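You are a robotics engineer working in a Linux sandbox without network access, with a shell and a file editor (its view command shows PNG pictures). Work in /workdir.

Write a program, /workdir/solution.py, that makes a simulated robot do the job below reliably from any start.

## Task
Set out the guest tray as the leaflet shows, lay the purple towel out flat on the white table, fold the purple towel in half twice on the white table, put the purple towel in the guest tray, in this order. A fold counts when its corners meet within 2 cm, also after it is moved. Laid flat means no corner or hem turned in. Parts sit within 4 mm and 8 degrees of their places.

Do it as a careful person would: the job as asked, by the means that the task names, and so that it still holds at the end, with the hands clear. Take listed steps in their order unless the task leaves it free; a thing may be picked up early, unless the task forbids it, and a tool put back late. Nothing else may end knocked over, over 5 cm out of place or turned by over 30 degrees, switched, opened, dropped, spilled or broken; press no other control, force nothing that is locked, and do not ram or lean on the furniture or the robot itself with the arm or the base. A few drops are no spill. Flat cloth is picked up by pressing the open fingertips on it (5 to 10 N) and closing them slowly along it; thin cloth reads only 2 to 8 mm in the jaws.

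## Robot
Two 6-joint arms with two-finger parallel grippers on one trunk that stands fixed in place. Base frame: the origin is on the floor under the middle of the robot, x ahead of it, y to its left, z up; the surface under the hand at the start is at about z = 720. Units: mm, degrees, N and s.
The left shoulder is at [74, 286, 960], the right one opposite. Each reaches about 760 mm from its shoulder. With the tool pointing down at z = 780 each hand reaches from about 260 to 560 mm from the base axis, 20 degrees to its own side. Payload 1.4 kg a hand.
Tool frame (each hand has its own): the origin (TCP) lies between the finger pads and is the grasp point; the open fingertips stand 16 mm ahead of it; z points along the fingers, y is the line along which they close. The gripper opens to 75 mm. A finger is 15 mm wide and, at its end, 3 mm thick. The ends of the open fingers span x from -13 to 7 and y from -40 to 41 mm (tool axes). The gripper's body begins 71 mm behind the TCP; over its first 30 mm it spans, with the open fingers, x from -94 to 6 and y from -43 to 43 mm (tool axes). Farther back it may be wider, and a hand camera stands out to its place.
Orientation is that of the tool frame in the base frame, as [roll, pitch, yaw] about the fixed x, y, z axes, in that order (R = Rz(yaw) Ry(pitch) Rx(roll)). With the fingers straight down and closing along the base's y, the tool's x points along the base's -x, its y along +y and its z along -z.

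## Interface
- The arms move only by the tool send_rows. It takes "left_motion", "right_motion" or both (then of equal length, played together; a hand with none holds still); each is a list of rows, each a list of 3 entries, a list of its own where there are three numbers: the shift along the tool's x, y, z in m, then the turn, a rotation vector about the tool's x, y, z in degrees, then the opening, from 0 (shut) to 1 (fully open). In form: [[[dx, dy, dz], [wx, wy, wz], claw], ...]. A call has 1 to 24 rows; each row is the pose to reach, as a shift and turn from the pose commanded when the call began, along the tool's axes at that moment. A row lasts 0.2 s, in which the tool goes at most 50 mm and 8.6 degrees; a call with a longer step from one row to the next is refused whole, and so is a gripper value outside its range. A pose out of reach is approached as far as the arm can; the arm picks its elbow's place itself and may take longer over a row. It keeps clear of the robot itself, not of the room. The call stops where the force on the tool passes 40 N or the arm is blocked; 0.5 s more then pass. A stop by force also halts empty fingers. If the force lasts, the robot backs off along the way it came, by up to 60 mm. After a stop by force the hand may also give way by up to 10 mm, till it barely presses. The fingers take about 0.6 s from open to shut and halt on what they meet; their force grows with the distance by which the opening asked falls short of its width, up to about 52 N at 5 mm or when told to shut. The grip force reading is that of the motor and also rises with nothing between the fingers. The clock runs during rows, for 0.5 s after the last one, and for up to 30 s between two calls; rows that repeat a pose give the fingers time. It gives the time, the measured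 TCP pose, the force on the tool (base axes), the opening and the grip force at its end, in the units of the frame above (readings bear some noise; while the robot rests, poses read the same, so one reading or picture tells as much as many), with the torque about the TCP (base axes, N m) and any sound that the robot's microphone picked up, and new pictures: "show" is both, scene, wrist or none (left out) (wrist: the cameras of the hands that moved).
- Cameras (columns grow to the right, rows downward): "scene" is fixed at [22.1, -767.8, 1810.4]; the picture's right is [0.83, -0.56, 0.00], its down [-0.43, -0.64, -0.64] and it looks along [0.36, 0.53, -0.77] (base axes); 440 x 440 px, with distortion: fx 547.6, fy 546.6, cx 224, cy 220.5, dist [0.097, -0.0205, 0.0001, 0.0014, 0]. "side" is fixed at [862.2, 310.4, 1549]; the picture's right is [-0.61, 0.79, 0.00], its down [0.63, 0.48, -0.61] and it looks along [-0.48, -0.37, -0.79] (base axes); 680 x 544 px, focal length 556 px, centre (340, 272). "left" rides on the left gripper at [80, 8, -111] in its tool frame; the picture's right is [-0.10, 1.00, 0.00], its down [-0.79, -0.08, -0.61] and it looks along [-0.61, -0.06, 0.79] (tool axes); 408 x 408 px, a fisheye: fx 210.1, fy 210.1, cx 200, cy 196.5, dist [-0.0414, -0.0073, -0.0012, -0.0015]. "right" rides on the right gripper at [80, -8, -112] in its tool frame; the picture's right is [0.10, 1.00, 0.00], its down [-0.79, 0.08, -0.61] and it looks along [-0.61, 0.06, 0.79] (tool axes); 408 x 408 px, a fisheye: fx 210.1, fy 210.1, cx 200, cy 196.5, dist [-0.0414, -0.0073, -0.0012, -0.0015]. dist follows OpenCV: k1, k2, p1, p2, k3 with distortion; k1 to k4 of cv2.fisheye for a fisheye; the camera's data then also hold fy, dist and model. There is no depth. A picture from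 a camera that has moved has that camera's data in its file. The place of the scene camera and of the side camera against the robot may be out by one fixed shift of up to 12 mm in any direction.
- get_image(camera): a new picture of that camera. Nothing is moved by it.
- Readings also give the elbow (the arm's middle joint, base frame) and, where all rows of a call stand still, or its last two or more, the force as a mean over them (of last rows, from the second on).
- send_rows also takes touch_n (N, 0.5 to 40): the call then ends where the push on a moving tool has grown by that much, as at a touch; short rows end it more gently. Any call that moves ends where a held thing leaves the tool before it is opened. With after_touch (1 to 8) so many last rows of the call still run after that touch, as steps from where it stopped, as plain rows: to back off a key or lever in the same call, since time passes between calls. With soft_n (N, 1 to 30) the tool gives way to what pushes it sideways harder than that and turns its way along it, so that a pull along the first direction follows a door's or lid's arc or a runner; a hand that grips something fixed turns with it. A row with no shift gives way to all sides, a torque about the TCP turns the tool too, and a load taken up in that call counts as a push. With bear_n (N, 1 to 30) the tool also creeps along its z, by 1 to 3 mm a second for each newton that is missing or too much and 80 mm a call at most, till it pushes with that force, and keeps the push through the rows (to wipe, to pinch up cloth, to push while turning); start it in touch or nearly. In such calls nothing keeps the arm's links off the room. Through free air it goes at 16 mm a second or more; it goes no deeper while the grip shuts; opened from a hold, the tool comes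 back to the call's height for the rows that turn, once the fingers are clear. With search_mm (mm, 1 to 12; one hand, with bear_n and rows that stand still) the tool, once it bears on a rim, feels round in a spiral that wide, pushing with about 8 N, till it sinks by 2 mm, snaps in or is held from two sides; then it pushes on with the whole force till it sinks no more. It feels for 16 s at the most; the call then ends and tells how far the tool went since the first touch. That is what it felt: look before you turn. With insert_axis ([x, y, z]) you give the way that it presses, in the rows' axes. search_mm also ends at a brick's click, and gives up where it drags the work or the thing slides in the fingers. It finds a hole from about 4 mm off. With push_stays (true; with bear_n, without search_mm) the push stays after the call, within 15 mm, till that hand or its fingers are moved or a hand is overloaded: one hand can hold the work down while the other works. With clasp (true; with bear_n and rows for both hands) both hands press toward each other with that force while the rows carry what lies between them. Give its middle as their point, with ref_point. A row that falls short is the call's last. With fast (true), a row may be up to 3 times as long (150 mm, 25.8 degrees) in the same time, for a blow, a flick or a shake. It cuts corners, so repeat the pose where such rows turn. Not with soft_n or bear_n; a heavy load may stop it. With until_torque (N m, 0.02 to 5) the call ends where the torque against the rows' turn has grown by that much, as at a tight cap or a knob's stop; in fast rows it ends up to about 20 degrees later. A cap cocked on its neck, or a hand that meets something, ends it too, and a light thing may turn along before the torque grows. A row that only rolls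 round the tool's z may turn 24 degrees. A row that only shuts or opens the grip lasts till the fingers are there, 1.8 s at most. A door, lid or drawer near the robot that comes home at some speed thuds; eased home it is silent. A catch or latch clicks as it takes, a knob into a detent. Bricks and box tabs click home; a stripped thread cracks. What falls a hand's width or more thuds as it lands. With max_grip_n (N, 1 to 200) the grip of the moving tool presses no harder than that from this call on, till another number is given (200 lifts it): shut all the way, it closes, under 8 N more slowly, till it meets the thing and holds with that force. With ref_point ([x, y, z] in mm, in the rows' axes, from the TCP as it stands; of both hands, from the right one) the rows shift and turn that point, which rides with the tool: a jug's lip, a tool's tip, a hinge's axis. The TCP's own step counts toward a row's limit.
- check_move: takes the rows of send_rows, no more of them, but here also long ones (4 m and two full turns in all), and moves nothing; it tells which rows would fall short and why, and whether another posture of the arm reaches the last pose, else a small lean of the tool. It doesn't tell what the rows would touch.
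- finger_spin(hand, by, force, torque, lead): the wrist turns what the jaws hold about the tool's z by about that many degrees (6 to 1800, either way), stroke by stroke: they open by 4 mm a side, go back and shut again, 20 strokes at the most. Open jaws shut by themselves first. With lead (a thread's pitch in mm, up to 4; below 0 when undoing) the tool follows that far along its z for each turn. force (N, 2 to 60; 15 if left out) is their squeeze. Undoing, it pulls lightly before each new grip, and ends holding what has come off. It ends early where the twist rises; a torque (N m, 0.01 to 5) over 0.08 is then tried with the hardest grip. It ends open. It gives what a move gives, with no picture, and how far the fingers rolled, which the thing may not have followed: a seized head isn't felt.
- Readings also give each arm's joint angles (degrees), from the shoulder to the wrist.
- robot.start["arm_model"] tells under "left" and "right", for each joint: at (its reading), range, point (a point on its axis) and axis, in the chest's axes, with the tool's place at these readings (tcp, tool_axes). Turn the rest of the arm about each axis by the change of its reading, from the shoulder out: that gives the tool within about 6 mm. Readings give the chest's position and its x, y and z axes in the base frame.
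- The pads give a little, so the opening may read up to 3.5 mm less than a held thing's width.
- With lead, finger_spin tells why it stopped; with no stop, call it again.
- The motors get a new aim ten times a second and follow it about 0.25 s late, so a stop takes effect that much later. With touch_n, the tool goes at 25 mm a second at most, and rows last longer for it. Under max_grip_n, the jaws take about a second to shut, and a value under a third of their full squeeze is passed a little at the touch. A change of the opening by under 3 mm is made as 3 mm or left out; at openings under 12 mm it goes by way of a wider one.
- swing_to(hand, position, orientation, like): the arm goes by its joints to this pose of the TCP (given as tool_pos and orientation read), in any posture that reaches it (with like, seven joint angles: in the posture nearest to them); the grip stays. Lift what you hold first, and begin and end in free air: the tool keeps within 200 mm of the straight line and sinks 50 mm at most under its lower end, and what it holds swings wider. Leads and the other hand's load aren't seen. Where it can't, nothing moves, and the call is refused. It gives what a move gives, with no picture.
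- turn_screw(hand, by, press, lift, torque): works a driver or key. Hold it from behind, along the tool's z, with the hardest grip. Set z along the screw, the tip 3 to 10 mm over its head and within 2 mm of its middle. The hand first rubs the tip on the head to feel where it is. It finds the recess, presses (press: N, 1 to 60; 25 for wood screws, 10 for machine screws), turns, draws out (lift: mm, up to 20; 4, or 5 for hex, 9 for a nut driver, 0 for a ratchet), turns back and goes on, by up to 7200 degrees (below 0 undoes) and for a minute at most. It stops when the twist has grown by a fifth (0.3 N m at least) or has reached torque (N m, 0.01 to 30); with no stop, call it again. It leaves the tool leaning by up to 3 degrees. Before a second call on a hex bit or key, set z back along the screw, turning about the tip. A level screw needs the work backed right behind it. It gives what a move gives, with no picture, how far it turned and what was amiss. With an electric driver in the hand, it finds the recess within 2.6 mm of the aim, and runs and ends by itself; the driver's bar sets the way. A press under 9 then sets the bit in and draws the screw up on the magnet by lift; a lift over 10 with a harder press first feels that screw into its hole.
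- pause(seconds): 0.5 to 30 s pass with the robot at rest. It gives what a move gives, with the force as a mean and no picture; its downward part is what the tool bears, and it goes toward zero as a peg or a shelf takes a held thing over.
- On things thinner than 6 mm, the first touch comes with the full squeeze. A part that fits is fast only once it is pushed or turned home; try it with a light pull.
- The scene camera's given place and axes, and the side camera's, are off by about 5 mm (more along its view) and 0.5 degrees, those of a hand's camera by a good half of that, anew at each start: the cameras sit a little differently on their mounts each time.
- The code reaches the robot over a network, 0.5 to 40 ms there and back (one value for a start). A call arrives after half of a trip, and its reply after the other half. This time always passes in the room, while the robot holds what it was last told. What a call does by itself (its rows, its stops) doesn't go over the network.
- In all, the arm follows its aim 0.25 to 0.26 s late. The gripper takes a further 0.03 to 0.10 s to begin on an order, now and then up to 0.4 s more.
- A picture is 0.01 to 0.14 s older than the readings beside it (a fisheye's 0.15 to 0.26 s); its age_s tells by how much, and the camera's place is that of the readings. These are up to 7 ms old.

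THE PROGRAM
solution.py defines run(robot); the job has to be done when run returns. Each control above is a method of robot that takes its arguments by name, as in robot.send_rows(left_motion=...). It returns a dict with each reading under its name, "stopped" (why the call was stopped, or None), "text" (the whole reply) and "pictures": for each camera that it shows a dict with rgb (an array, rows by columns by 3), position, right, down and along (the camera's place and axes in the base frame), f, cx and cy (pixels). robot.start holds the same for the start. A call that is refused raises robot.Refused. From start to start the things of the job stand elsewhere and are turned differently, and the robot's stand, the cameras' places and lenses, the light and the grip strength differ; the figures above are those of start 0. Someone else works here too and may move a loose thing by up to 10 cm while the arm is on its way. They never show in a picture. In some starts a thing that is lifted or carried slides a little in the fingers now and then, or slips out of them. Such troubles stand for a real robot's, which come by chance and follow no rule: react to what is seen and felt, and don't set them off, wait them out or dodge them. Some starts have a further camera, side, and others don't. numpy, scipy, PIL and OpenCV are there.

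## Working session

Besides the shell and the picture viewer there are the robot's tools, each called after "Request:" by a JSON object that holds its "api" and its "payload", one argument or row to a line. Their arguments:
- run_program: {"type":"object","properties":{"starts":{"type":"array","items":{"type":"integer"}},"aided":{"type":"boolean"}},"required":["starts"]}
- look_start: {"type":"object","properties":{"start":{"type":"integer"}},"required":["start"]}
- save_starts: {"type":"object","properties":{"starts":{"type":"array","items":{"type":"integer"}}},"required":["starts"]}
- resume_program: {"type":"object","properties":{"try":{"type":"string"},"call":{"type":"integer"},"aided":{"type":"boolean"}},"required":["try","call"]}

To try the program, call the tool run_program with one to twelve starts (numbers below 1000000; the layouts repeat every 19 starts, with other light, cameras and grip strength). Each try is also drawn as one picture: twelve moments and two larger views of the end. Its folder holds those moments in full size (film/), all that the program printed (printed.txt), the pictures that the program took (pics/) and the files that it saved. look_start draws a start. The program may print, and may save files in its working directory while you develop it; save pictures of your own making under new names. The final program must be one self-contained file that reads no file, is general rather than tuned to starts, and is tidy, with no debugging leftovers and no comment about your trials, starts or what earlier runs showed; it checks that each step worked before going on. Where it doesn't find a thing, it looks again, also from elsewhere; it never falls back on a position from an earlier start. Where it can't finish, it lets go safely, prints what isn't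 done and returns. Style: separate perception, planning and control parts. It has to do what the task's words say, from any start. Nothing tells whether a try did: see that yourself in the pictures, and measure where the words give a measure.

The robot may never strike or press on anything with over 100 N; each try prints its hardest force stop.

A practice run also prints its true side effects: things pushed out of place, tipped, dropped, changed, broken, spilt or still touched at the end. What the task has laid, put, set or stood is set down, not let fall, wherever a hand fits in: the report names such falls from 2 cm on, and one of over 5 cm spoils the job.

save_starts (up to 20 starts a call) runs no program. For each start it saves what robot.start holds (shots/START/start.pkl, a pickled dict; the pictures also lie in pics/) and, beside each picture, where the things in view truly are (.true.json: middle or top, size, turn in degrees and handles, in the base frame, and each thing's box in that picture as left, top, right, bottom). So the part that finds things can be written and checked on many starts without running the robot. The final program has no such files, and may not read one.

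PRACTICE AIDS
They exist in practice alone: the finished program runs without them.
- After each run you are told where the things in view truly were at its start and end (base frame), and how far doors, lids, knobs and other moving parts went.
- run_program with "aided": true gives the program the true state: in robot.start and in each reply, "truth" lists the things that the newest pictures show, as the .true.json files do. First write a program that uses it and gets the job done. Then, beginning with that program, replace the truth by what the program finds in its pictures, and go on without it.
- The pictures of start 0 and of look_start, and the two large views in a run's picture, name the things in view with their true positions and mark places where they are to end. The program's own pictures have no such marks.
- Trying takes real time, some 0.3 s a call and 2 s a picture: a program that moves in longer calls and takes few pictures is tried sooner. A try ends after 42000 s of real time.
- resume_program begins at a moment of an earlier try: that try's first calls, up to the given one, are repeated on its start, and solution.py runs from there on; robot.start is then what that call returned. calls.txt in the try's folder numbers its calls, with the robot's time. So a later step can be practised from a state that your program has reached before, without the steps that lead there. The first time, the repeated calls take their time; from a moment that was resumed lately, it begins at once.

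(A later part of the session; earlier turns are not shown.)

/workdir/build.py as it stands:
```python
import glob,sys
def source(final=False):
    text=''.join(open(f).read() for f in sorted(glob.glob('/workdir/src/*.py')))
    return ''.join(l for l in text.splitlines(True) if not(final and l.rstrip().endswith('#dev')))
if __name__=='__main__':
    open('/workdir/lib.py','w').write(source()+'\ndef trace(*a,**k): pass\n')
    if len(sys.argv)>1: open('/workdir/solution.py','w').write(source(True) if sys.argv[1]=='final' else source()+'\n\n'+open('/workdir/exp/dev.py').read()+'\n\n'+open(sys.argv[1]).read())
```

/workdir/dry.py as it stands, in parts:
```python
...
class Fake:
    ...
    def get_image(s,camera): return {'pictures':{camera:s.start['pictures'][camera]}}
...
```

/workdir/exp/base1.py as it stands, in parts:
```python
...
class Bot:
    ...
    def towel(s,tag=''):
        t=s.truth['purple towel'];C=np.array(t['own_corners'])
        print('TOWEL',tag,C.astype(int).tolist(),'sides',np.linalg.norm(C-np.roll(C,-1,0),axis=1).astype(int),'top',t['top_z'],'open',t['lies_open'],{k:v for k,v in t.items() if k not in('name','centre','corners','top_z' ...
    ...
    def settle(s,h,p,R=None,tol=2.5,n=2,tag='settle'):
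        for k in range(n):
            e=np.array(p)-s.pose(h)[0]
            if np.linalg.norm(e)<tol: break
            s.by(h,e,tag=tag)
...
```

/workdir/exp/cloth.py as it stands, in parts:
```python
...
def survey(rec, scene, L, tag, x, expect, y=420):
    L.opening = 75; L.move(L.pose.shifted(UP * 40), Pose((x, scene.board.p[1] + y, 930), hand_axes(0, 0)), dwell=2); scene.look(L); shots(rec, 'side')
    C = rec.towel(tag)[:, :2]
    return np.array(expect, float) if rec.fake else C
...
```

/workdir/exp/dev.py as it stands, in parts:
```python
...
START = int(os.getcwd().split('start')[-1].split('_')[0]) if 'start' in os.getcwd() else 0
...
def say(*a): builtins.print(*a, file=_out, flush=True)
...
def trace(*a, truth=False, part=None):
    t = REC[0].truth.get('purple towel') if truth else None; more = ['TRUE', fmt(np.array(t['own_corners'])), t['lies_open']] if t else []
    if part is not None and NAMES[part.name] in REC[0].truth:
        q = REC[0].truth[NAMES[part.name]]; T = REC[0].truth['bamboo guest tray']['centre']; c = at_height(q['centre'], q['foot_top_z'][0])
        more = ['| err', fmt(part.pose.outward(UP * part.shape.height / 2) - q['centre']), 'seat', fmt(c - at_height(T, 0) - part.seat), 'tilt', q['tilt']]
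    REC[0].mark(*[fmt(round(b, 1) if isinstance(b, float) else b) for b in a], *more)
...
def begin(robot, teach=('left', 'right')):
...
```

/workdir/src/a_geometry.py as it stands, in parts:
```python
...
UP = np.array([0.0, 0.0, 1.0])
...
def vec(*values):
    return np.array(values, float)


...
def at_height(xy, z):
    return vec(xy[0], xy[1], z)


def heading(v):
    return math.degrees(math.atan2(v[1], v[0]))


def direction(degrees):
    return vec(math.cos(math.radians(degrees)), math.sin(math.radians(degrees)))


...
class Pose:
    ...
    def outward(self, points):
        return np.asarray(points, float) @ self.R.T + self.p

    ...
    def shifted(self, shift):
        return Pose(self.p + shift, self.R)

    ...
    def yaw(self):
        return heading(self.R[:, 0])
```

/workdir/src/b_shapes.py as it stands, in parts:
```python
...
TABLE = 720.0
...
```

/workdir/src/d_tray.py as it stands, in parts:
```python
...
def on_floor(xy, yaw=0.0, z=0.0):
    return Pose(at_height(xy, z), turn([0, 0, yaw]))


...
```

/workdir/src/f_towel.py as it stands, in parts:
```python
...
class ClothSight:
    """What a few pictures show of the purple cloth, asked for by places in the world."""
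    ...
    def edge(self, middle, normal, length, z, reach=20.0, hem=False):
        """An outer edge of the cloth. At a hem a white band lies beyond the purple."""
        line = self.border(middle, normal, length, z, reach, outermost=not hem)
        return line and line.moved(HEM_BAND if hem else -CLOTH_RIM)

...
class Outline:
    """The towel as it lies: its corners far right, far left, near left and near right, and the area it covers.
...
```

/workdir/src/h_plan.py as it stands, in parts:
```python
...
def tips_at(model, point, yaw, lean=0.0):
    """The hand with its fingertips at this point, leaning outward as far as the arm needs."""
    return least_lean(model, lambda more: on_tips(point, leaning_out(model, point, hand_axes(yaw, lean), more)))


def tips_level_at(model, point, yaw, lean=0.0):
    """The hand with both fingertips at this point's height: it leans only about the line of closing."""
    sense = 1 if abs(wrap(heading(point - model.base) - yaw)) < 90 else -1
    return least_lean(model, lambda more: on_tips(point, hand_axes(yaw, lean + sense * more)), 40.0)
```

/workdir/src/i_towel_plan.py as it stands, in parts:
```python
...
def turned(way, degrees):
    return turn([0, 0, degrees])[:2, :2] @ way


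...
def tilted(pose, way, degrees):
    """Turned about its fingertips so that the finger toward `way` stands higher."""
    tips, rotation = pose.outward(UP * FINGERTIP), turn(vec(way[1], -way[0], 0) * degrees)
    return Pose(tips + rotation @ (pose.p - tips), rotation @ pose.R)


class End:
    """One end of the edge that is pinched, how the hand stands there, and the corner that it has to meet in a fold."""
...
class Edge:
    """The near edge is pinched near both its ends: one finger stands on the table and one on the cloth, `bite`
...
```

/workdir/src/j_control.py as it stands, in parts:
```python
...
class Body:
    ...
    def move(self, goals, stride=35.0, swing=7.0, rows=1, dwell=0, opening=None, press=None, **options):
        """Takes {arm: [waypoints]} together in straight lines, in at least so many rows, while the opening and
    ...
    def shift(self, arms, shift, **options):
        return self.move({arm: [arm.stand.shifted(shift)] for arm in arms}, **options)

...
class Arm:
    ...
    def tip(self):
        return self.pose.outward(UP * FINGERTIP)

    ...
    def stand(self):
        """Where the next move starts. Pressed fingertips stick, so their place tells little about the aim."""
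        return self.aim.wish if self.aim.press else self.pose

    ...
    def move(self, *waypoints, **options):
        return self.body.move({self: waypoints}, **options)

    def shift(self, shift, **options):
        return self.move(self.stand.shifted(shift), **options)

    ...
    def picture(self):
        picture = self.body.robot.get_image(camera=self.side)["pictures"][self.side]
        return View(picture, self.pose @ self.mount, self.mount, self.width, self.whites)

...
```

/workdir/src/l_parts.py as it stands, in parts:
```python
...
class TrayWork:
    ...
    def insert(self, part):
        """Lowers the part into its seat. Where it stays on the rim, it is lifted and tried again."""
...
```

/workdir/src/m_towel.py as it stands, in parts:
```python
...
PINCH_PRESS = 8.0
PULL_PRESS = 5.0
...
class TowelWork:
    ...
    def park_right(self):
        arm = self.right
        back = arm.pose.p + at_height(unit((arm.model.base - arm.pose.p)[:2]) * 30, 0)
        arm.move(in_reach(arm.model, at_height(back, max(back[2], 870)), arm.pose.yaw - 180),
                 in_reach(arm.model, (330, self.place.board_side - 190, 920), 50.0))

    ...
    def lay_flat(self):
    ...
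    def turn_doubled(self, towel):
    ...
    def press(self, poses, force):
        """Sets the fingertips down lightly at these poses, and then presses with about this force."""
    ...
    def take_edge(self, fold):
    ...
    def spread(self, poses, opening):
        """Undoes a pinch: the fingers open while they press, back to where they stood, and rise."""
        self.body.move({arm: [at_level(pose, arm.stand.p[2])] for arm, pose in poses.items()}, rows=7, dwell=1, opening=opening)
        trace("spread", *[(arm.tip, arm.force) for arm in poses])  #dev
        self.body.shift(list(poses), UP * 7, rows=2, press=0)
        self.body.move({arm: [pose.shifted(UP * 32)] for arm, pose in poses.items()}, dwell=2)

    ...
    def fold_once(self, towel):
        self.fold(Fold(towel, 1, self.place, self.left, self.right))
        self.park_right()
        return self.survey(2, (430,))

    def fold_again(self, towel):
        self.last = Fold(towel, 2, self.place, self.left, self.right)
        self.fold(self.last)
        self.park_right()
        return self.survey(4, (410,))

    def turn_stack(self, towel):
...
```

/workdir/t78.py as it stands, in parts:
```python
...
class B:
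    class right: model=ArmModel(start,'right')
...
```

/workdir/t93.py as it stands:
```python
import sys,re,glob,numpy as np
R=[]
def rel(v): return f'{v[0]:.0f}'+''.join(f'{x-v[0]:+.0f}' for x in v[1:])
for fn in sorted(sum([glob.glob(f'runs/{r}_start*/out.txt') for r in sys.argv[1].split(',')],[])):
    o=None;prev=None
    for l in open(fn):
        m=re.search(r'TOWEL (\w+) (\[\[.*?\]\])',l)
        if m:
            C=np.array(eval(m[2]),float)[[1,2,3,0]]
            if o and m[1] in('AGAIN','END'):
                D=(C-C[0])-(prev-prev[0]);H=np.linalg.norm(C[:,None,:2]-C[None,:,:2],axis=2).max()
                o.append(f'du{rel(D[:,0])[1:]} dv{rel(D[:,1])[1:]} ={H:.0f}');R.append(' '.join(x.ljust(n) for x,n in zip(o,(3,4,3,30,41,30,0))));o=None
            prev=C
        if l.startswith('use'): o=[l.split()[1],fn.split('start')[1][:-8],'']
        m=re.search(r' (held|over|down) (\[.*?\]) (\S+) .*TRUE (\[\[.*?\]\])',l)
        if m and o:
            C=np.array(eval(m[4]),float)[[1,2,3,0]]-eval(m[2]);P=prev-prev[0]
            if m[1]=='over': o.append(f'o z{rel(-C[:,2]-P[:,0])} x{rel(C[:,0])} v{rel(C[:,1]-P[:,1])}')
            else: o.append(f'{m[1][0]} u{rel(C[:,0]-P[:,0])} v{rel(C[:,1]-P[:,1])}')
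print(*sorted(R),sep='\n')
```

```bash
cd /workdir
cat > exp/e34.py <<'E'
TUNE={"sweep":(22,15),('bite',1):30,('bite',2):44,('outside',1):18,('outside',2):18,('stripe',1):7,('stripe',-1):3,'per height':1.5,
 ('right',1):(12,30,27,55,.4,16.5),('left',1):(0,20,3,43,.85,12),('right',2):(25,26,-4,0,0,12),('left',2):(-20,26,-1,0,0,12),
 ('back',1,1):0,('back',1,-1):0,('back',2,-1):5,('back',2,1):1,('tip',-1):36,('tip',1):36,('tilt',1):0,('tilt',2):5,('level',1):1,('level',2):2,
 ('outside',4):14,('level',4):7,('tilt',4):7}
def fake_towel(rec,w,scene,kind):
        C=[np.array(rec.truth['purple towel']['own_corners'])[:,:2]];p=w.place
        def rect(c,hx,hy,h=0,hems=(True,False)): return Outline([np.array(c)+turned(vec(a*hx,b*hy),h) for a,b in((1,-1),(1,1),(-1,1),(-1,-1))],1,hems)
        S=rect((392,p.turned[1]),68,102,0,(False,True))
        seq=[Outline(C[0],1,(True,False)),rect((p.near+205,p.middle),205,135),rect((394,p.middle),102,135),rect((432,p.middle+90),102,135,-43),rect(p.turned,135,102,4,(False,True)),S]
        seq+=[S]*5 if kind=='B' else [rect((439,p.stacked[1]+35),68,102,44,(False,True))]+[rect(p.stacked,102,68,3)]*5
        if C[0][:2,0].mean()<p.far-30: seq.insert(1,rect((p.far-120,p.middle),120,135))
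        globals()['find_towel']=lambda *a:seq.pop(0)
        ClothSight.corner=ClothSight.edge=ClothSight.stripe=lambda *a,**k:None;scene.look=lambda a:a.picture()
def stage(w,tag):
    L,R=w.left,w.right;L.picture();trace(tag,R.tip,R.width,L.tip,L.width,L.force,R.force,truth=True)
def trial_b(w,t,bite,extra,pressed):
    TUNE['bite',4]=bite;body=w.body;lying=135-.85*bite
    e=Edge(t,4,[End(w.right,t.near_right,-1,90.,25,32),End(w.left,t.near_left,1,90.,-20,28)]);w.take_edge(e);stage(w,'held')
    rest={x:x.arm.tip[:2]+e.way*(345-(w.left.tip[0]+w.right.tip[0])/2) for x in e.ends};start={x:x.arm.tip for x in e.ends}
    def P(x,p): return tips_at(x.arm.model,p,e.yaw(x),x.lean)
    body.move({x.arm:[P(x,start[x]+at_height(e.way*a,u)*lying) for a,u in((.08,.15),(.55,.75),(.9,1.25),(.9,1.7))]+[P(x,at_height(rest[x]+e.way*(lying+extra),TABLE+1.7*lying))] for x in e.ends},stride=22,swing=6,dwell=2)
    body.robot.get_image(camera='scene');stage(w,'over')
    body.move({x.arm:[P(x,at_height(rest[x]+e.way*(lying+extra)*a,TABLE+u*lying)) for a,u in((1,1.3),(.62,.9),(.25,.5),(0,.24))] for x in e.ends},stride=14,swing=5,dwell=1);stage(w,'down')
    def Q(x,o): return tilted(P(x,at_height(rest[x]-e.way*(o-12)/2,TABLE+7)),e.way,7)
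    if pressed: w.press({x.arm:Q(x,12) for x in e.ends},PULL_PRESS)
    else: body.move({x.arm:[Q(x,12).shifted(UP*10)] for x in e.ends},rows=2,dwell=1)
    w.spread({x.arm:Q(x,56) for x in e.ends},56);body.shift([w.left,w.right],UP*80)
def trial_c(w,t,bite,inside,bay):
    body=w.body;L,R=w.left,w.right;o=bite+14;ways={R:t.ahead,L:-t.ahead};edge={R:t.near_left,L:t.far_left};yaw={R:90,L:-90};lean={R:15,L:10};h=heading(t.ahead)
    poses={a:tilted(tips_level_at(a.model,at_height(edge[a]+ways[a]*(bite-o/2)-t.left*inside,TABLE+7),h+yaw[a],lean[a]),ways[a],7) for a in(L,R)}
    for a in(L,R): a.move(poses[a].shifted(UP*90),poses[a].shifted(UP*25),opening=o,dwell=2)
    body.settle({a:p.shifted(UP*15) for a,p in poses.items()},tolerance=2.,tries=2);w.press(poses,PINCH_PRESS)
    goals={a:[a.stand.shifted(at_height(ways[a]*(o-12)*.45,0))] for a in poses}
    for _ in range(3):
        if not body.move(goals,rows=8,dwell=1,opening=0,press=PINCH_PRESS): break
        for a in poses: a.aim.opening=a.width
    body.shift([L,R],UP*4,rows=2,opening=0,press=0);stage(w,'held')
    lying=135-inside;start={a:a.tip for a in poses};span=(L.tip-R.tip)[:2]@t.ahead
    def P(a,p,h): return tilted(tips_at(a.model,p,h+yaw[a],lean[a]),direction(h)*(1 if a is R else -1),7)
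    def B(a,y,z,out=0): return P(a,bay.outward(((span/2+out)*(1 if a is L else -1),y,z)),bay.yaw)
    first=-78;rest=72-inside
    body.move({a:[P(a,start[a]+at_height(-t.left*k,u)*lying,h) for k,u in((.05,.2),(.45,.75),(.75,1.2),(.75,1.65))]+[B(a,first+8,1.5*lying)] for a in poses},stride=22,swing=6,dwell=2)
    body.robot.get_image(camera='scene');stage(w,'over')
    body.move({a:[B(a,rest+(first+8-rest)*k,u*lying) for k,u in((1,1.05),(.62,.72),(.25,.4),(0,.2))] for a in poses},stride=14,swing=5,dwell=1);stage(w,'down')
    w.press({a:B(a,rest,7) for a in poses},PULL_PRESS);w.spread({a:B(a,rest,7,(o-12)*.45) for a in poses},o);body.shift([L,R],UP*90)
def experiment(robot):
    rec,body,scene,L,R=begin(robot)
    w=TowelWork(body,scene)
    k={0:0,2:1,3:2,4:3,5:4,6:0,7:1,8:2,9:3,10:4,13:0,16:1}.get(START%19,0)
    BV=[(55,15,1),(42,15,1),(55,30,0)]
    if rec.fake: fake_towel(rec,w,scene,'B' if k<3 else 'C')
    say('variant',(-1,k),'yb',w.place.board_side)
    w.park_right()
    t=w.lay_flat();rec.towel('FLAT')
    t=w.fold_once(t);rec.towel('FOLD1')
    t=w.turn_doubled(t);rec.towel('TURNED')
    t=w.fold_again(t);rec.towel('FOLD2')
    if k<3:
        for n in range(2):
            say('use B%d'%((k+n)%3));trial_b(w,t,*BV[(k+n)%3]);w.park_right();t=w.survey(4,(400,));rec.towel('AGAIN')
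    else:
        t=w.turn_stack(t);rec.towel('STACKED');v=(30,45)[k-3]
        say('use C%d'%v);trial_c(w,t,48,v,on_floor(t.middle,0,TABLE));w.park_right();t=w.survey(4,(400,));rec.towel('AGAIN')
E
python build.py exp/e34.py && python dry.py 0 2 3 4 5 7 9 16 2>&1 | awk '/FOLD2/{p=1} /=====/{p=0;print} p' | grep -E "=====|LIMIT|CRASH|Trouble|held|over|down|failed" | cut -c1-85 | head -70
```

```text
===== 0
#119 t=167 w=6 held [367,142,658] 15.0 [368,285,710] 15.0 [0,0,0] [0,0,-1] TRUE [[713
#122 t=171 w=6 over [449,144,877] 15.0 [450,286,873] 15.0 [0,0,0] [0,0,-1] TRUE [[713
#124 t=175 w=7 down [341,141,741] 15.0 [338,286,738] 15.0 [0,0,0] [0,0,-1] TRUE [[713
#146 t=207 w=8 held [357,143,659] 15.0 [357,286,707] 15.0 [0,0,0] [0,0,-1] TRUE [[713
#149 t=211 w=8 over [460,144,893] 15.0 [460,285,887] 15.0 [0,0,0] [0,0,-1] TRUE [[713
#151 t=215 w=8 down [342,142,745] 15.0 [341,287,744] 15.0 [0,0,0] [0,0,-1] TRUE [[713
===== 2
#118 t=168 w=6 held [357,93,671] 15.0 [357,235,706] 15.0 [1,0,0] [0,-1,0] TRUE [[618,
#121 t=172 w=6 over [461,95,894] 15.0 [460,235,887] 15.0 [1,0,0] [0,-1,0] TRUE [[618,
#123 t=176 w=6 down [341,91,743] 15.0 [341,236,744] 15.0 [1,0,0] [0,-1,0] TRUE [[618,
#145 t=210 w=7 held [367,93,670] 15.0 [367,235,705] 15.0 [1,0,0] [0,-1,0] TRUE [[618,
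#148 t=214 w=7 over [464,93,872] 15.0 [463,235,868] 15.0 [1,0,0] [0,-1,0] TRUE [[618,
#150 t=218 w=8 down [344,94,744] 15.0 [341,236,742] 15.0 [1,0,0] [0,-1,0] TRUE [[618,
===== 3
#120 t=171 w=6 held [367,48,679] 15.0 [366,189,703] 15.0 [0,1,-1] [0,0,1] TRUE [[630,
#123 t=175 w=7 over [464,48,866] 15.0 [464,190,868] 15.0 [0,1,-1] [0,0,1] TRUE [[630,
#125 t=179 w=7 down [344,49,747] 15.0 [340,189,741] 15.0 [0,1,-1] [0,0,1] TRUE [[630,
#144 t=210 w=8 held [367,48,679] 15.0 [366,189,703] 15.0 [0,1,-1] [0,0,1] TRUE [[630,
#147 t=214 w=8 over [450,49,874] 15.0 [450,190,874] 15.0 [0,1,-1] [0,0,1] TRUE [[630,
#149 t=217 w=8 down [342,46,741] 15.0 [337,189,737] 15.0 [0,1,-1] [0,0,1] TRUE [[630,
===== 4
#150 t=213 w=9 held [320,163,663] 15.0 [443,166,686] 15.0 [1,0,1] [0,0,0] TRUE [[567,
   LIMIT 213 left [ 32.  51.  49.  80.  77. -57.] [441.  59. 898.]
#153 t=216 w=9 over [319,54,878] 15.0 [442,54,875] 15.0 [1,0,1] [0,0,0] TRUE [[567,45
#155 t=220 w=9 down [316,170,738] 15.0 [440,172,740] 15.0 [1,0,1] [0,0,0] TRUE [[567,
===== 5
#151 t=213 w=9 held [322,99,678] 15.0 [443,101,679] 15.0 [0,0,0] [0,0,0] TRUE [[549,-
   LIMIT 213 left [ 36.  59.  43.  78.  78. -52.] [445.  23. 862.]
#154 t=217 w=9 over [318,3,855] 15.0 [443,4,856] 15.0 [0,0,0] [0,0,0] TRUE [[549,-11,
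#156 t=220 w=9 down [317,105,736] 15.0 [443,105,739] 15.0 [0,0,0] [0,0,0] TRUE [[549,
===== 7
#131 t=185 w=8 held [356,192,646] 15.0 [358,336,710] 15.0 [0,0,0] [0,0,0] TRUE [[498,
#134 t=189 w=8 over [460,194,897] 15.0 [460,336,886] 15.0 [0,0,0] [0,0,0] TRUE [[498,
#136 t=193 w=8 down [339,188,735] 15.0 [341,337,744] 15.0 [0,0,0] [0,0,0] TRUE [[498,
#158 t=226 w=10 held [366,192,645] 15.0 [367,336,706] 15.0 [0,0,0] [0,0,0] TRUE [[498
#161 t=230 w=10 over [465,194,878] 15.0 [464,335,868] 15.0 [0,0,0] [0,0,0] TRUE [[498
#163 t=233 w=10 down [340,188,732] 15.0 [342,338,742] 15.0 [0,0,0] [0,0,0] TRUE [[498
===== 9
#139 t=198 w=7 held [350,262,623] 15.0 [473,268,683] 15.0 [1,1,0] [-1,0,0] TRUE [[662
#142 t=202 w=8 over [351,157,883] 15.0 [472,154,875] 15.0 [1,1,0] [-1,0,0] TRUE [[662
#144 t=205 w=8 down [345,267,736] 15.0 [469,272,740] 15.0 [1,1,0] [-1,0,0] TRUE [[662
===== 16
#131 t=184 w=7 held [356,192,646] 15.0 [358,336,710] 15.0 [-1,0,0] [1,0,0] TRUE [[638
#134 t=188 w=8 over [460,194,897] 15.0 [460,336,886] 15.0 [-1,0,0] [1,0,0] TRUE [[638
#136 t=192 w=8 down [339,188,735] 15.0 [341,337,744] 15.0 [-1,0,0] [1,0,0] TRUE [[638
#158 t=224 w=9 held [366,192,645] 15.0 [367,336,706] 15.0 [-1,0,0] [1,0,0] TRUE [[638
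#161 t=228 w=10 over [465,194,878] 15.0 [464,335,868] 15.0 [-1,0,0] [1,0,0] TRUE [[63
#163 t=232 w=10 down [340,188,732] 15.0 [342,338,742] 15.0 [-1,0,0] [1,0,0] TRUE [[63
```

Request:
{"api": "run_program", "payload": {
  "starts": [133,135,136,137,138,139,140,141,142,143,146,149],
  "aided": true
}}

```text
start 133: the program ran to its end; ended at 255 s after 173 calls; force stops 0; side effects: none; picture: runs/040_start133/film.png
truly, at the start (base frame, mm): small shampoo bottle middle [465.0, -385.0, 770.0], turned -83.0 degrees; small conditioner bottle middle [530.0, -315.0, 770.0], turned -84.0 degrees; small body wash bottle middle [530.0, -385.0, 770.0], turned -97.0 degrees; small lotion bottle middle [465.0, -315.0, 770.0], turned -97.0 degrees; china soap dish middle [375.0, -323.0, 736.0], turned -88.0 degrees; guest soap middle [290.0, -395.0, 739.0], turned -92.0 degrees; cotton pad jar middle [387.0, -403.0, 756.0], turned -90.0 degrees; wooden jar lid middle [278.0, -320.0, 737.0], turned -88.0 degrees; purple towel middle [584.0, 277.0, 733.0], its own corners [[713.0, 147.0, 727.0], [669.0, 414.0, 723.0], [427.0, 391.0, 725.0], [495.0, 143.0, 723.0]], 53% lying open; white table top [615.0, -260.0, 720.0], turned -90.0 degrees; guest tray top [405.0, -55.0, 734.0], turned -90.0 degrees; green work board middle [395.0, -190.0, 724.0], turned -90.0 degrees; bamboo guest tray middle [405.0, -112.0, 741.0], turned -90.0 degrees; guest tray leaflet middle [755.0, -262.0, 853.0], turned -97.0 degrees
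truly, at the end (base frame, mm): small shampoo bottle middle [465.0, -385.0, 770.0], turned -83.0 degrees; small conditioner bottle middle [530.0, -315.0, 770.0], turned -84.0 degrees; small body wash bottle middle [530.0, -385.0, 770.0], turned -97.0 degrees; small lotion bottle middle [465.0, -315.0, 770.0], turned -97.0 degrees; china soap dish middle [375.0, -323.0, 736.0], turned -88.0 degrees; guest soap middle [290.0, -395.0, 739.0], turned -92.0 degrees; cotton pad jar middle [387.0, -403.0, 756.0], turned -90.0 degrees; wooden jar lid middle [278.0, -320.0, 737.0], turned -88.0 degrees; purple towel middle [391.0, 197.0, 736.0], its own corners [[437.0, 96.0, 765.0], [408.0, 104.0, 723.0], [425.0, 110.0, 723.0], [464.0, 108.0, 748.0]], 24% lying open; white table top [615.0, -260.0, 720.0], turned -90.0 degrees; guest tray top [405.0, -55.0, 734.0], turned -90.0 degrees; bamboo guest tray middle [405.0, -112.0, 741.0], turned -90.0 degrees; green work board middle [395.0, -190.0, 724.0], turned -90.0 degrees; guest tray leaflet middle [755.0, -262.0, 853.0], turned -97.0 degrees

start 135: the program ran to its end; ended at 267 s after 180 calls; force stops 0; side effects: none; picture: runs/040_start135/film.png
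truly, at the start (base frame, mm): small shampoo bottle middle [415.0, -435.0, 770.0], turned -83.0 degrees; small conditioner bottle middle [488.0, -356.0, 770.0], turned -94.0 degrees; small body wash bottle middle [480.0, -435.0, 770.0], turned -97.0 degrees; small lotion bottle middle [415.0, -365.0, 770.0], turned -97.0 degrees; china soap dish middle [325.0, -373.0, 736.0], turned -88.0 degrees; guest soap middle [240.0, -445.0, 739.0], turned -92.0 degrees; cotton pad jar middle [354.0, -460.0, 756.0], turned -68.0 degrees; wooden jar lid middle [228.0, -370.0, 737.0], turned -88.0 degrees; purple towel middle [569.0, 234.0, 733.0], its own corners [[618.0, 57.0, 727.0], [711.0, 312.0, 723.0], [489.0, 411.0, 725.0], [426.0, 161.0, 723.0]], 54% lying open; white table top [565.0, -310.0, 720.0], turned -90.0 degrees; guest tray top [355.0, -105.0, 734.0], turned -90.0 degrees; bamboo guest tray middle [355.0, -162.0, 741.0], turned -90.0 degrees; green work board middle [345.0, -240.0, 724.0], turned -90.0 degrees; guest tray leaflet middle [666.0, -340.0, 853.0], turned -91.0 degrees
truly, at the end (base frame, mm): small shampoo bottle middle [415.0, -435.0, 770.0], turned -83.0 degrees; small conditioner bottle middle [488.0, -356.0, 770.0], turned -94.0 degrees; small body wash bottle middle [480.0, -435.0, 770.0], turned -97.0 degrees; small lotion bottle middle [415.0, -365.0, 770.0], turned -97.0 degrees; china soap dish middle [325.0, -373.0, 736.0], turned -88.0 degrees; guest soap middle [240.0, -445.0, 739.0], turned -92.0 degrees; cotton pad jar middle [354.0, -460.0, 756.0], turned -68.0 degrees; wooden jar lid middle [228.0, -370.0, 737.0], turned -88.0 degrees; purple towel middle [369.0, 132.0, 732.0], its own corners [[403.0, 15.0, 723.0], [433.0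, 34.0, 723.0], [444.0, 44.0, 727.0], [450.0, 51.0, 732.0]], 27% lying open; white table top [565.0, -310.0, 720.0], turned -90.0 degrees; guest tray top [355.0, -105.0, 734.0], turned -90.0 degrees; bamboo guest tray middle [355.0, -162.0, 741.0], turned -90.0 degrees; green work board middle [345.0, -240.0, 724.0], turned -90.0 degrees; guest tray leaflet middle [666.0, -340.0, 853.0], turned -91.0 degrees

start 136: the program ran to its end; ended at 255 s after 168 calls; force stops 0; side effects: none; picture: runs/040_start136/film.png
truly, at the start (base frame, mm): small shampoo bottle middle [415.0, -535.0, 770.0], turned -83.0 degrees; small conditioner bottle middle [472.0, -473.0, 770.0], turned -117.0 degrees; small body wash bottle middle [494.0, -548.0, 770.0], turned 58.0 degrees; small lotion bottle middle [415.0, -465.0, 770.0], turned -97.0 degrees; china soap dish middle [325.0, -473.0, 736.0], turned -88.0 degrees; guest soap middle [240.0, -545.0, 739.0], turned -92.0 degrees; cotton pad jar middle [308.0, -548.0, 756.0], turned 90.0 degrees; wooden jar lid middle [228.0, -470.0, 737.0], turned -88.0 degrees; purple towel middle [564.0, 101.0, 733.0], its own corners [[630.0, -70.0, 727.0], [698.0, 193.0, 723.0], [467.0, 269.0, 725.0], [429.0, 14.0, 723.0]], 54% lying open; white table top [565.0, -410.0, 720.0], turned -90.0 degrees; guest tray top [355.0, -205.0, 734.0], turned -90.0 degrees; bamboo guest tray middle [355.0, -262.0, 741.0], turned -90.0 degrees; green work board middle [345.0, -340.0, 724.0], turned -90.0 degrees
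truly, at the end (base frame, mm): small shampoo bottle middle [415.0, -535.0, 770.0], turned -83.0 degrees; small conditioner bottle middle [472.0, -473.0, 770.0], turned -117.0 degrees; small body wash bottle middle [494.0, -548.0, 770.0], turned 58.0 degrees; small lotion bottle middle [415.0, -465.0, 770.0], turned -97.0 degrees; china soap dish middle [325.0, -473.0, 736.0], turned -88.0 degrees; guest soap middle [240.0, -545.0, 739.0], turned -92.0 degrees; cotton pad jar middle [308.0, -548.0, 756.0], turned 90.0 degrees; wooden jar lid middle [228.0, -470.0, 737.0], turned -88.0 degrees; purple towel middle [359.0, 107.0, 734.0], its own corners [[386.0, -4.0, 730.0], [427.0, 0.0, 723.0], [411.0, 13.0, 729.0], [394.0, 8.0, 733.0]], 24% lying open; white table top [565.0, -410.0, 720.0], turned -90.0 degrees; guest tray top [355.0, -205.0, 734.0], turned -90.0 degrees; bamboo guest tray middle [355.0, -262.0, 741.0], turned -90.0 degrees; green work board middle [345.0, -340.0, 724.0], turned -90.0 degrees; guest tray leaflet middle [680.0, -424.0, 853.0], turned -94.0 degrees

start 137: the program ran to its end; ended at 240 s after 166 calls; force stops 0; side effects: none; picture: runs/040_start137/film.png
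truly, at the start (base frame, mm): small shampoo bottle middle [416.0, -413.0, 770.0], turned -79.0 degrees; small conditioner bottle middle [493.0, -369.0, 770.0], turned -118.0 degrees; small body wash bottle middle [480.0, -435.0, 770.0], turned -97.0 degrees; small lotion bottle middle [415.0, -365.0, 770.0], turned -97.0 degrees; china soap dish middle [325.0, -373.0, 736.0], turned -88.0 degrees; guest soap middle [240.0, -445.0, 739.0], turned -92.0 degrees; cotton pad jar middle [337.0, -453.0, 756.0], turned -90.0 degrees; wooden jar lid middle [228.0, -370.0, 737.0], turned -88.0 degrees; purple towel middle [539.0, 226.0, 733.0], its own corners [[567.0, 45.0, 727.0], [689.0, 288.0, 723.0], [479.0, 411.0, 725.0], [389.0, 170.0, 723.0]], 54% lying open; white table top [565.0, -310.0, 720.0], turned -90.0 degrees; guest tray top [355.0, -105.0, 734.0], turned -90.0 degrees; bamboo guest tray middle [355.0, -162.0, 741.0], turned -90.0 degrees; green work board middle [345.0, -240.0, 724.0], turned -90.0 degrees
truly, at the end (base frame, mm): small shampoo bottle middle [416.0, -413.0, 770.0], turned -79.0 degrees; small conditioner bottle middle [493.0, -369.0, 770.0], turned -118.0 degrees; small body wash bottle middle [480.0, -435.0, 770.0], turned -97.0 degrees; small lotion bottle middle [415.0, -365.0, 770.0], turned -97.0 degrees; china soap dish middle [325.0, -373.0, 736.0], turned -88.0 degrees; guest soap middle [240.0, -445.0, 739.0], turned -92.0 degrees; cotton pad jar middle [337.0, -453.0, 756.0], turned -90.0 degrees; wooden jar lid middle [228.0, -370.0, 737.0], turned -88.0 degrees; purple towel middle [460.0, 99.0, 743.0], its own corners [[476.0, 216.0, 731.0], [554.0, 113.0, 723.0], [489.0, 200.0, 723.0], [477.0, 208.0, 726.0]], 21%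 lying open; white table top [565.0, -310.0, 720.0], turned -90.0 degrees; guest tray top [355.0, -105.0, 734.0], turned -90.0 degrees; bamboo guest tray middle [355.0, -162.0, 741.0], turned -90.0 degrees; green work board middle [345.0, -240.0, 724.0], turned -90.0 degrees

start 138: the program ran to its end; ended at 238 s after 164 calls; force stops 0; side effects: none; picture: runs/040_start138/film.png
truly, at the start (base frame, mm): small shampoo bottle middle [412.0, -472.0, 770.0], turned -106.0 degrees; small conditioner bottle middle [480.0, -415.0, 770.0], turned -84.0 degrees; small body wash bottle middle [480.0, -485.0, 770.0], turned -97.0 degrees; small lotion bottle middle [415.0, -415.0, 770.0], turned -97.0 degrees; china soap dish middle [325.0, -423.0, 736.0], turned -88.0 degrees; guest soap middle [240.0, -495.0, 739.0], turned -92.0 degrees; cotton pad jar middle [337.0, -503.0, 756.0], turned -90.0 degrees; wooden jar lid middle [228.0, -420.0, 737.0], turned -88.0 degrees; purple towel middle [529.0, 171.0, 733.0], its own corners [[549.0, -11.0, 727.0], [681.0, 226.0, 723.0], [477.0, 358.0, 725.0], [376.0, 121.0, 723.0]], 54% lying open; white table top [565.0, -360.0, 720.0], turned -90.0 degrees; guest tray top [355.0, -155.0, 734.0], turned -90.0 degrees; bamboo guest tray middle [355.0, -212.0, 741.0], turned -90.0 degrees; green work board middle [345.0, -290.0, 724.0], turned -90.0 degrees
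truly, at the end (base frame, mm): small shampoo bottle middle [412.0, -472.0, 770.0], turned -106.0 degrees; small conditioner bottle middle [480.0, -415.0, 770.0], turned -84.0 degrees; small body wash bottle middle [480.0, -485.0, 770.0], turned -97.0 degrees; small lotion bottle middle [415.0, -415.0, 770.0], turned -97.0 degrees; china soap dish middle [325.0, -423.0, 736.0], turned -88.0 degrees; guest soap middle [240.0, -495.0, 739.0], turned -92.0 degrees; cotton pad jar middle [337.0, -503.0, 756.0], turned -90.0 degrees; wooden jar lid middle [228.0, -420.0, 737.0], turned -88.0 degrees; purple towel middle [365.0, 89.0, 735.0], its own corners [[448.0, 156.0, 743.0], [457.0, 153.0, 723.0], [454.0, 157.0, 728.0], [452.0, 149.0, 736.0]], 25% lying open; white table top [565.0, -360.0, 720.0], turned -90.0 degrees; guest tray top [355.0, -155.0, 734.0], turned -90.0 degrees; bamboo guest tray middle [355.0, -212.0, 741.0], turned -90.0 degrees; green work board middle [345.0, -290.0, 724.0], turned -90.0 degrees

start 139: the program ran to its end; ended at 241 s after 160 calls; force stops 0; side effects: none; picture: runs/040_start139/film.png
truly, at the start (base frame, mm): small shampoo bottle middle [419.0, -410.0, 770.0], turned 89.0 degrees; small conditioner bottle middle [480.0, -365.0, 770.0], turned -84.0 degrees; small body wash bottle middle [480.0, -435.0, 770.0], turned -97.0 degrees; small lotion bottle middle [415.0, -365.0, 770.0], turned -97.0 degrees; china soap dish middle [325.0, -373.0, 736.0], turned -88.0 degrees; guest soap middle [240.0, -445.0, 739.0], turned -92.0 degrees; cotton pad jar middle [352.0, -469.0, 756.0], turned -22.0 degrees; wooden jar lid middle [228.0, -370.0, 737.0], turned -88.0 degrees; purple towel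 middle [524.0, 222.0, 733.0], its own corners [[579.0, 47.0, 727.0], [663.0, 305.0, 723.0], [438.0, 396.0, 725.0], [384.0, 144.0, 723.0]], 54% lying open; white table top [565.0, -310.0, 720.0], turned -90.0 degrees; guest tray top [355.0, -105.0, 734.0], turned -90.0 degrees; bamboo guest tray middle [355.0, -162.0, 741.0], turned -90.0 degrees; green work board middle [345.0, -240.0, 724.0], turned -90.0 degrees
truly, at the end (base frame, mm): small shampoo bottle middle [419.0, -410.0, 770.0], turned 89.0 degrees; small conditioner bottle middle [480.0, -365.0, 770.0], turned -84.0 degrees; small body wash bottle middle [480.0, -435.0, 770.0], turned -97.0 degrees; small lotion bottle middle [415.0, -365.0, 770.0], turned -97.0 degrees; china soap dish middle [325.0, -373.0, 736.0], turned -88.0 degrees; guest soap middle [240.0, -445.0, 739.0], turned -92.0 degrees; cotton pad jar middle [352.0, -469.0, 756.0], turned -22.0 degrees; wooden jar lid middle [228.0, -370.0, 737.0], turned -88.0 degrees; purple towel middle [372.0, 164.0, 732.0], its own corners [[439.0, 66.0, 742.0], [451.0, 73.0, 723.0], [453.0, 74.0, 728.0], [442.0, 79.0, 735.0]], 26% lying open; white table top [565.0, -310.0, 720.0], turned -90.0 degrees; guest tray top [355.0, -105.0, 734.0], turned -90.0 degrees; bamboo guest tray middle [355.0, -162.0, 741.0], turned -90.0 degrees; green work board middle [345.0, -240.0, 724.0], turned -90.0 degrees; guest tray leaflet middle [678.0, -303.0, 853.0], turned -97.0 degrees

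start 140: the program ran to its end; ended at 265 s after 183 calls; force stops 0; side effects: none; picture: runs/040_start140/film.png
truly, at the start (base frame, mm): small shampoo bottle middle [402.0, -365.0, 770.0], turned -173.0 degrees; small conditioner bottle middle [480.0, -265.0, 770.0], turned -84.0 degrees; small body wash bottle middle [480.0, -335.0, 770.0], turned -97.0 degrees; small lotion bottle middle [415.0, -265.0, 770.0], turned -97.0 degrees; china soap dish middle [325.0, -273.0, 736.0], turned -88.0 degrees; guest soap middle [240.0, -345.0, 739.0], turned -92.0 degrees; cotton pad jar middle [337.0, -353.0, 756.0], turned -90.0 degrees; wooden jar lid middle [228.0, -270.0, 737.0], turned -88.0 degrees; purple towel middle [464.0, 329.0, 733.0], its own corners [[498.0, 149.0, 727.0], [612.0, 396.0, 723.0], [398.0, 512.0, 725.0], [316.0, 268.0, 723.0]], 54% lying open; white table top [565.0, -210.0, 720.0], turned -90.0 degrees; guest tray top [355.0, -5.0, 734.0], turned -90.0 degrees; green work board middle [345.0, -140.0, 724.0], turned -90.0 degrees; bamboo guest tray middle [355.0, -62.0, 741.0], turned -90.0 degrees; guest tray leaflet middle [671.0, -221.0, 853.0], turned -104.0 degrees
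truly, at the end (base frame, mm): small shampoo bottle middle [402.0, -365.0, 770.0], turned -173.0 degrees; small conditioner bottle middle [480.0, -265.0, 770.0], turned -84.0 degrees; small body wash bottle middle [480.0, -335.0, 770.0], turned -97.0 degrees; small lotion bottle middle [415.0, -265.0, 770.0], turned -97.0 degrees; china soap dish middle [325.0, -273.0, 736.0], turned -88.0 degrees; guest soap middle [240.0, -345.0, 739.0], turned -92.0 degrees; cotton pad jar middle [337.0, -353.0, 756.0], turned -90.0 degrees; wooden jar lid middle [228.0, -270.0, 737.0], turned -88.0 degrees; purple towel middle [368.0, 265.0, 733.0], its own corners [[426.0, 157.0, 742.0], [425.0, 169.0, 723.0], [443.0, 171.0, 724.0], [430.0, 167.0, 734.0]], 28% lying open; white table top [565.0, -210.0, 720.0], turned -90.0 degrees; guest tray top [355.0, -5.0, 734.0], turned -90.0 degrees; bamboo guest tray middle [355.0, -62.0, 741.0], turned -90.0 degrees; green work board middle [345.0, -140.0, 724.0], turned -90.0 degrees; guest tray leaflet middle [671.0, -221.0, 853.0], turned -104.0 degrees

start 141: the program ran to its end; ended at 272 s after 184 calls; force stops 0; side effects: none; picture: runs/040_start141/film.png
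truly, at the start (base frame, mm): small shampoo bottle middle [415.0, -435.0, 770.0], turned -83.0 degrees; small conditioner bottle middle [480.0, -365.0, 770.0], turned -84.0 degrees; small body wash bottle middle [480.0, -435.0, 770.0], turned -97.0 degrees; small lotion bottle middle [415.0, -365.0, 770.0], turned -97.0 degrees; china soap dish middle [325.0, -373.0, 736.0], turned -88.0 degrees; guest soap middle [266.0, -464.0, 739.0], turned 86.0 degrees; cotton pad jar middle [337.0, -453.0, 756.0], turned -90.0 degrees; wooden jar lid middle [228.0, -370.0, 737.0], turned -88.0 degrees; purple towel middle [510.0, 218.0, 733.0], its own corners [[566.0, 43.0, 727.0], [649.0, 302.0, 723.0], [423.0, 392.0, 725.0], [370.0, 139.0, 723.0]], 54% lying open; white table top [565.0, -310.0, 720.0], turned -90.0 degrees; guest tray top [355.0, -105.0, 734.0], turned -90.0 degrees; bamboo guest tray middle [355.0, -162.0, 741.0], turned -90.0 degrees; green work board middle [345.0, -240.0, 724.0], turned -90.0 degrees
truly, at the end (base frame, mm): small shampoo bottle middle [415.0, -435.0, 770.0], turned -83.0 degrees; small conditioner bottle middle [480.0, -365.0, 770.0], turned -84.0 degrees; small body wash bottle middle [480.0, -435.0, 770.0], turned -97.0 degrees; small lotion bottle middle [415.0, -365.0, 770.0], turned -97.0 degrees; china soap dish middle [325.0, -373.0, 736.0], turned -88.0 degrees; guest soap middle [266.0, -464.0, 739.0], turned 86.0 degrees; cotton pad jar middle [337.0, -453.0, 756.0], turned -90.0 degrees; wooden jar lid middle [228.0, -370.0, 737.0], turned -88.0 degrees; purple towel middle [367.0, 151.0, 734.0], its own corners [[415.0, 45.0, 743.0], [442.0, 57.0, 723.0], [428.0, 47.0, 727.0], [418.0, 55.0, 736.0]], 25% lying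 open; white table top [565.0, -310.0, 720.0], turned -90.0 degrees; guest tray top [355.0, -105.0, 734.0], turned -90.0 degrees; bamboo guest tray middle [355.0, -162.0, 741.0], turned -90.0 degrees; green work board middle [345.0, -240.0, 724.0], turned -90.0 degrees; guest tray leaflet middle [675.0, -307.0, 853.0], turned -103.0 degrees

start 142: the program ran to its end; ended at 244 s after 165 calls; force stops 0; side effects: none; picture: runs/040_start142/film.png
truly, at the start (base frame, mm): small shampoo bottle middle [515.0, -335.0, 770.0], turned -83.0 degrees; small conditioner bottle middle [580.0, -265.0, 770.0], turned -84.0 degrees; small body wash bottle middle [580.0, -335.0, 770.0], turned -97.0 degrees; small lotion bottle middle [515.0, -265.0, 770.0], turned -97.0 degrees; china soap dish middle [425.0, -273.0, 736.0], turned -88.0 degrees; guest soap middle [367.0, -366.0, 739.0], turned 102.0 degrees; cotton pad jar middle [437.0, -353.0, 756.0], turned -90.0 degrees; wooden jar lid middle [328.0, -270.0, 737.0], turned -88.0 degrees; purple towel middle [586.0, 359.0, 733.0], its own corners [[662.0, 192.0, 727.0], [714.0, 458.0, 723.0], [479.0, 522.0, 725.0], [456.0, 265.0, 723.0]], 54% lying open; guest tray top [455.0, -5.0, 734.0], turned -90.0 degrees; bamboo guest tray middle [455.0, -62.0, 741.0], turned -90.0 degrees; green work board middle [445.0, -140.0, 724.0], turned -90.0 degrees
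truly, at the end (base frame, mm): small shampoo bottle middle [515.0, -335.0, 770.0], turned -83.0 degrees; small conditioner bottle middle [580.0, -265.0, 770.0], turned -84.0 degrees; small body wash bottle middle [580.0, -335.0, 770.0], turned -97.0 degrees; small lotion bottle middle [515.0, -265.0, 770.0], turned -97.0 degrees; china soap dish middle [425.0, -273.0, 736.0], turned -88.0 degrees; guest soap middle [367.0, -366.0, 739.0], turned 102.0 degrees; cotton pad jar middle [437.0, -353.0, 756.0], turned -90.0 degrees; wooden jar lid middle [328.0, -270.0, 737.0], turned -88.0 degrees; purple towel middle [419.0, 235.0, 734.0], its own corners [[502.0, 310.0, 750.0], [518.0, 290.0, 723.0], [514.0, 294.0, 728.0], [513.0, 298.0, 737.0]], 25% lying open; white table top [665.0, -210.0, 720.0], turned -90.0 degrees; guest tray top [455.0, -5.0, 734.0], turned -90.0 degrees; bamboo guest tray middle [455.0, -62.0, 741.0], turned -90.0 degrees; green work board middle [445.0, -140.0, 724.0], turned -90.0 degrees

start 143: the program ran to its end; ended at 4 s after 3 calls; force stops 0; side effects: none; picture: runs/040_start143/film.png
truly, at the start (base frame, mm): small shampoo bottle middle [421.0, -505.0, 770.0], turned -33.0 degrees; small conditioner bottle middle [480.0, -415.0, 770.0], turned -84.0 degrees; small body wash bottle middle [480.0, -485.0, 770.0], turned -97.0 degrees; small lotion bottle middle [415.0, -415.0, 770.0], turned -97.0 degrees; china soap dish middle [325.0, -423.0, 736.0], turned -88.0 degrees; guest soap middle [240.0, -495.0, 739.0], turned -92.0 degrees; cotton pad jar middle [337.0, -503.0, 756.0], turned -90.0 degrees; wooden jar lid middle [228.0, -420.0, 737.0], turned -88.0 degrees; purple towel middle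 [490.0, 188.0, 733.0], its own corners [[517.0, 7.0, 727.0], [640.0, 249.0, 723.0], [431.0, 374.0, 725.0], [340.0, 132.0, 723.0]], 54% lying open; white table top [565.0, -360.0, 720.0], turned -90.0 degrees; guest tray top [355.0, -155.0, 734.0], turned -90.0 degrees; bamboo guest tray middle [355.0, -212.0, 741.0], turned -90.0 degrees; green work board middle [345.0, -290.0, 724.0], turned -90.0 degrees
truly, at the end (base frame, mm): small shampoo bottle middle [421.0, -505.0, 770.0], turned -33.0 degrees; small conditioner bottle middle [480.0, -415.0, 770.0], turned -84.0 degrees; small body wash bottle middle [480.0, -485.0, 770.0], turned -97.0 degrees; small lotion bottle middle [415.0, -415.0, 770.0], turned -97.0 degrees; china soap dish middle [325.0, -423.0, 736.0], turned -88.0 degrees; guest soap middle [240.0, -495.0, 739.0], turned -92.0 degrees; cotton pad jar middle [337.0, -503.0, 756.0], turned -90.0 degrees; wooden jar lid middle [228.0, -420.0, 737.0], turned -88.0 degrees; purple towel middle [490.0, 188.0, 733.0], its own corners [[517.0, 7.0, 727.0], [640.0, 249.0, 723.0], [431.0, 374.0, 725.0], [340.0, 132.0, 723.0]], 54% lying open; white table top [565.0, -360.0, 720.0], turned -90.0 degrees; guest tray top [355.0, -155.0, 734.0], turned -90.0 degrees; bamboo guest tray middle [355.0, -212.0, 741.0], turned -90.0 degrees; green work board middle [345.0, -290.0, 724.0], turned -90.0 degrees; guest tray leaflet middle [639.0, -300.0, 853.0], turned -88.0 degrees
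failed, see out.txt

start 146: the program ran to its end; ended at 283 s after 192 calls; force stops 0; side effects: none; picture: runs/040_start146/film.png
truly, at the start (base frame, mm): small shampoo bottle middle [415.0, -435.0, 770.0], turned -83.0 degrees; small conditioner bottle middle [480.0, -365.0, 770.0], turned -84.0 degrees; small body wash bottle middle [486.0, -448.0, 770.0], turned 113.0 degrees; small lotion bottle middle [415.0, -365.0, 770.0], turned -97.0 degrees; china soap dish middle [325.0, -373.0, 736.0], turned -88.0 degrees; guest soap middle [240.0, -445.0, 739.0], turned -92.0 degrees; cotton pad jar middle [337.0, -453.0, 756.0], turned -90.0 degrees; wooden jar lid middle [228.0, -370.0, 737.0], turned -88.0 degrees; purple towel middle [470.0, 229.0, 733.0], its own corners [[501.0, 48.0, 727.0], [619.0, 293.0, 723.0], [407.0, 413.0, 725.0], [321.0, 170.0, 723.0]], 54% lying open; white table top [565.0, -310.0, 720.0], turned -90.0 degrees; guest tray top [355.0, -105.0, 734.0], turned -90.0 degrees; green work board middle [345.0, -240.0, 724.0], turned -90.0 degrees; bamboo guest tray middle [355.0, -162.0, 741.0], turned -90.0 degrees; guest tray leaflet middle [685.0, -329.0, 853.0], turned -79.0 degrees
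truly, at the end (base frame, mm): small shampoo bottle middle [415.0, -435.0, 770.0], turned -83.0 degrees; small conditioner bottle middle [480.0, -365.0, 770.0], turned -84.0 degrees; small body wash bottle middle [486.0, -448.0, 770.0], turned 113.0 degrees; small lotion bottle middle [415.0, -365.0, 770.0], turned -97.0 degrees; china soap dish middle [325.0, -373.0, 736.0], turned -88.0 degrees; guest soap middle [240.0, -445.0, 739.0], turned -92.0 degrees; cotton pad jar middle [337.0, -453.0, 756.0], turned -90.0 degrees; wooden jar lid middle [228.0, -370.0, 737.0], turned -88.0 degrees; purple towel middle [378.0, 139.0, 733.0], its own corners [[427.0, 30.0, 739.0], [446.0, 46.0, 723.0], [458.0, 55.0, 727.0], [452.0, 49.0, 734.0]], 27% lying open; white table top [565.0, -310.0, 720.0], turned -90.0 degrees; guest tray top [355.0, -105.0, 734.0], turned -90.0 degrees; bamboo guest tray middle [355.0, -162.0, 741.0], turned -90.0 degrees; green work board middle [345.0, -240.0, 724.0], turned -90.0 degrees; guest tray leaflet middle [685.0, -329.0, 853.0], turned -79.0 degrees

start 149: the program ran to its end; ended at 282 s after 194 calls; force stops 0; side effects: none; picture: runs/040_start149/film.png
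truly, at the start (base frame, mm): small shampoo bottle middle [415.0, -335.0, 770.0], turned -83.0 degrees; small conditioner bottle middle [494.0, -282.0, 770.0], turned -4.0 degrees; small body wash bottle middle [480.0, -335.0, 770.0], turned -97.0 degrees; small lotion bottle middle [415.0, -265.0, 770.0], turned -97.0 degrees; china soap dish middle [325.0, -273.0, 736.0], turned -88.0 degrees; guest soap middle [240.0, -345.0, 739.0], turned -92.0 degrees; cotton pad jar middle [337.0, -353.0, 756.0], turned -90.0 degrees; wooden jar lid middle [228.0, -270.0, 737.0], turned -88.0 degrees; purple towel middle [537.0, 313.0, 733.0], its own corners [[638.0, 160.0, 727.0], [647.0, 431.0, 723.0], [405.0, 456.0, 725.0], [424.0, 199.0, 723.0]], 55% lying open; white table top [565.0, -210.0, 720.0], turned -90.0 degrees; guest tray top [355.0, -5.0, 734.0], turned -90.0 degrees; bamboo guest tray middle [355.0, -62.0, 741.0], turned -90.0 degrees; green work board middle [345.0, -140.0, 724.0], turned -90.0 degrees
truly, at the end (base frame, mm): small shampoo bottle middle [415.0, -335.0, 770.0], turned -83.0 degrees; small conditioner bottle middle [494.0, -282.0, 770.0], turned -4.0 degrees; small body wash bottle middle [480.0, -335.0, 770.0], turned -97.0 degrees; small lotion bottle middle [415.0, -265.0, 770.0], turned -97.0 degrees; china soap dish middle [325.0, -273.0, 736.0], turned -88.0 degrees; guest soap middle [240.0, -345.0, 739.0], turned -92.0 degrees; cotton pad jar middle [337.0, -353.0, 756.0], turned -90.0 degrees; wooden jar lid middle [228.0, -270.0, 737.0], turned -88.0 degrees; purple towel middle [367.0, 251.0, 733.0], its own corners [[419.0, 137.0, 723.0], [442.0, 166.0, 723.0], [446.0, 171.0, 728.0], [454.0, 175.0, 734.0]], 28% lying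 open; white table top [565.0, -210.0, 720.0], turned -90.0 degrees; guest tray top [355.0, -5.0, 734.0], turned -90.0 degrees; bamboo guest tray middle [355.0, -62.0, 741.0], turned -90.0 degrees; green work board middle [345.0, -140.0, 724.0], turned -90.0 degrees; guest tray leaflet middle [700.0, -156.0, 853.0], turned -93.0 degrees
```

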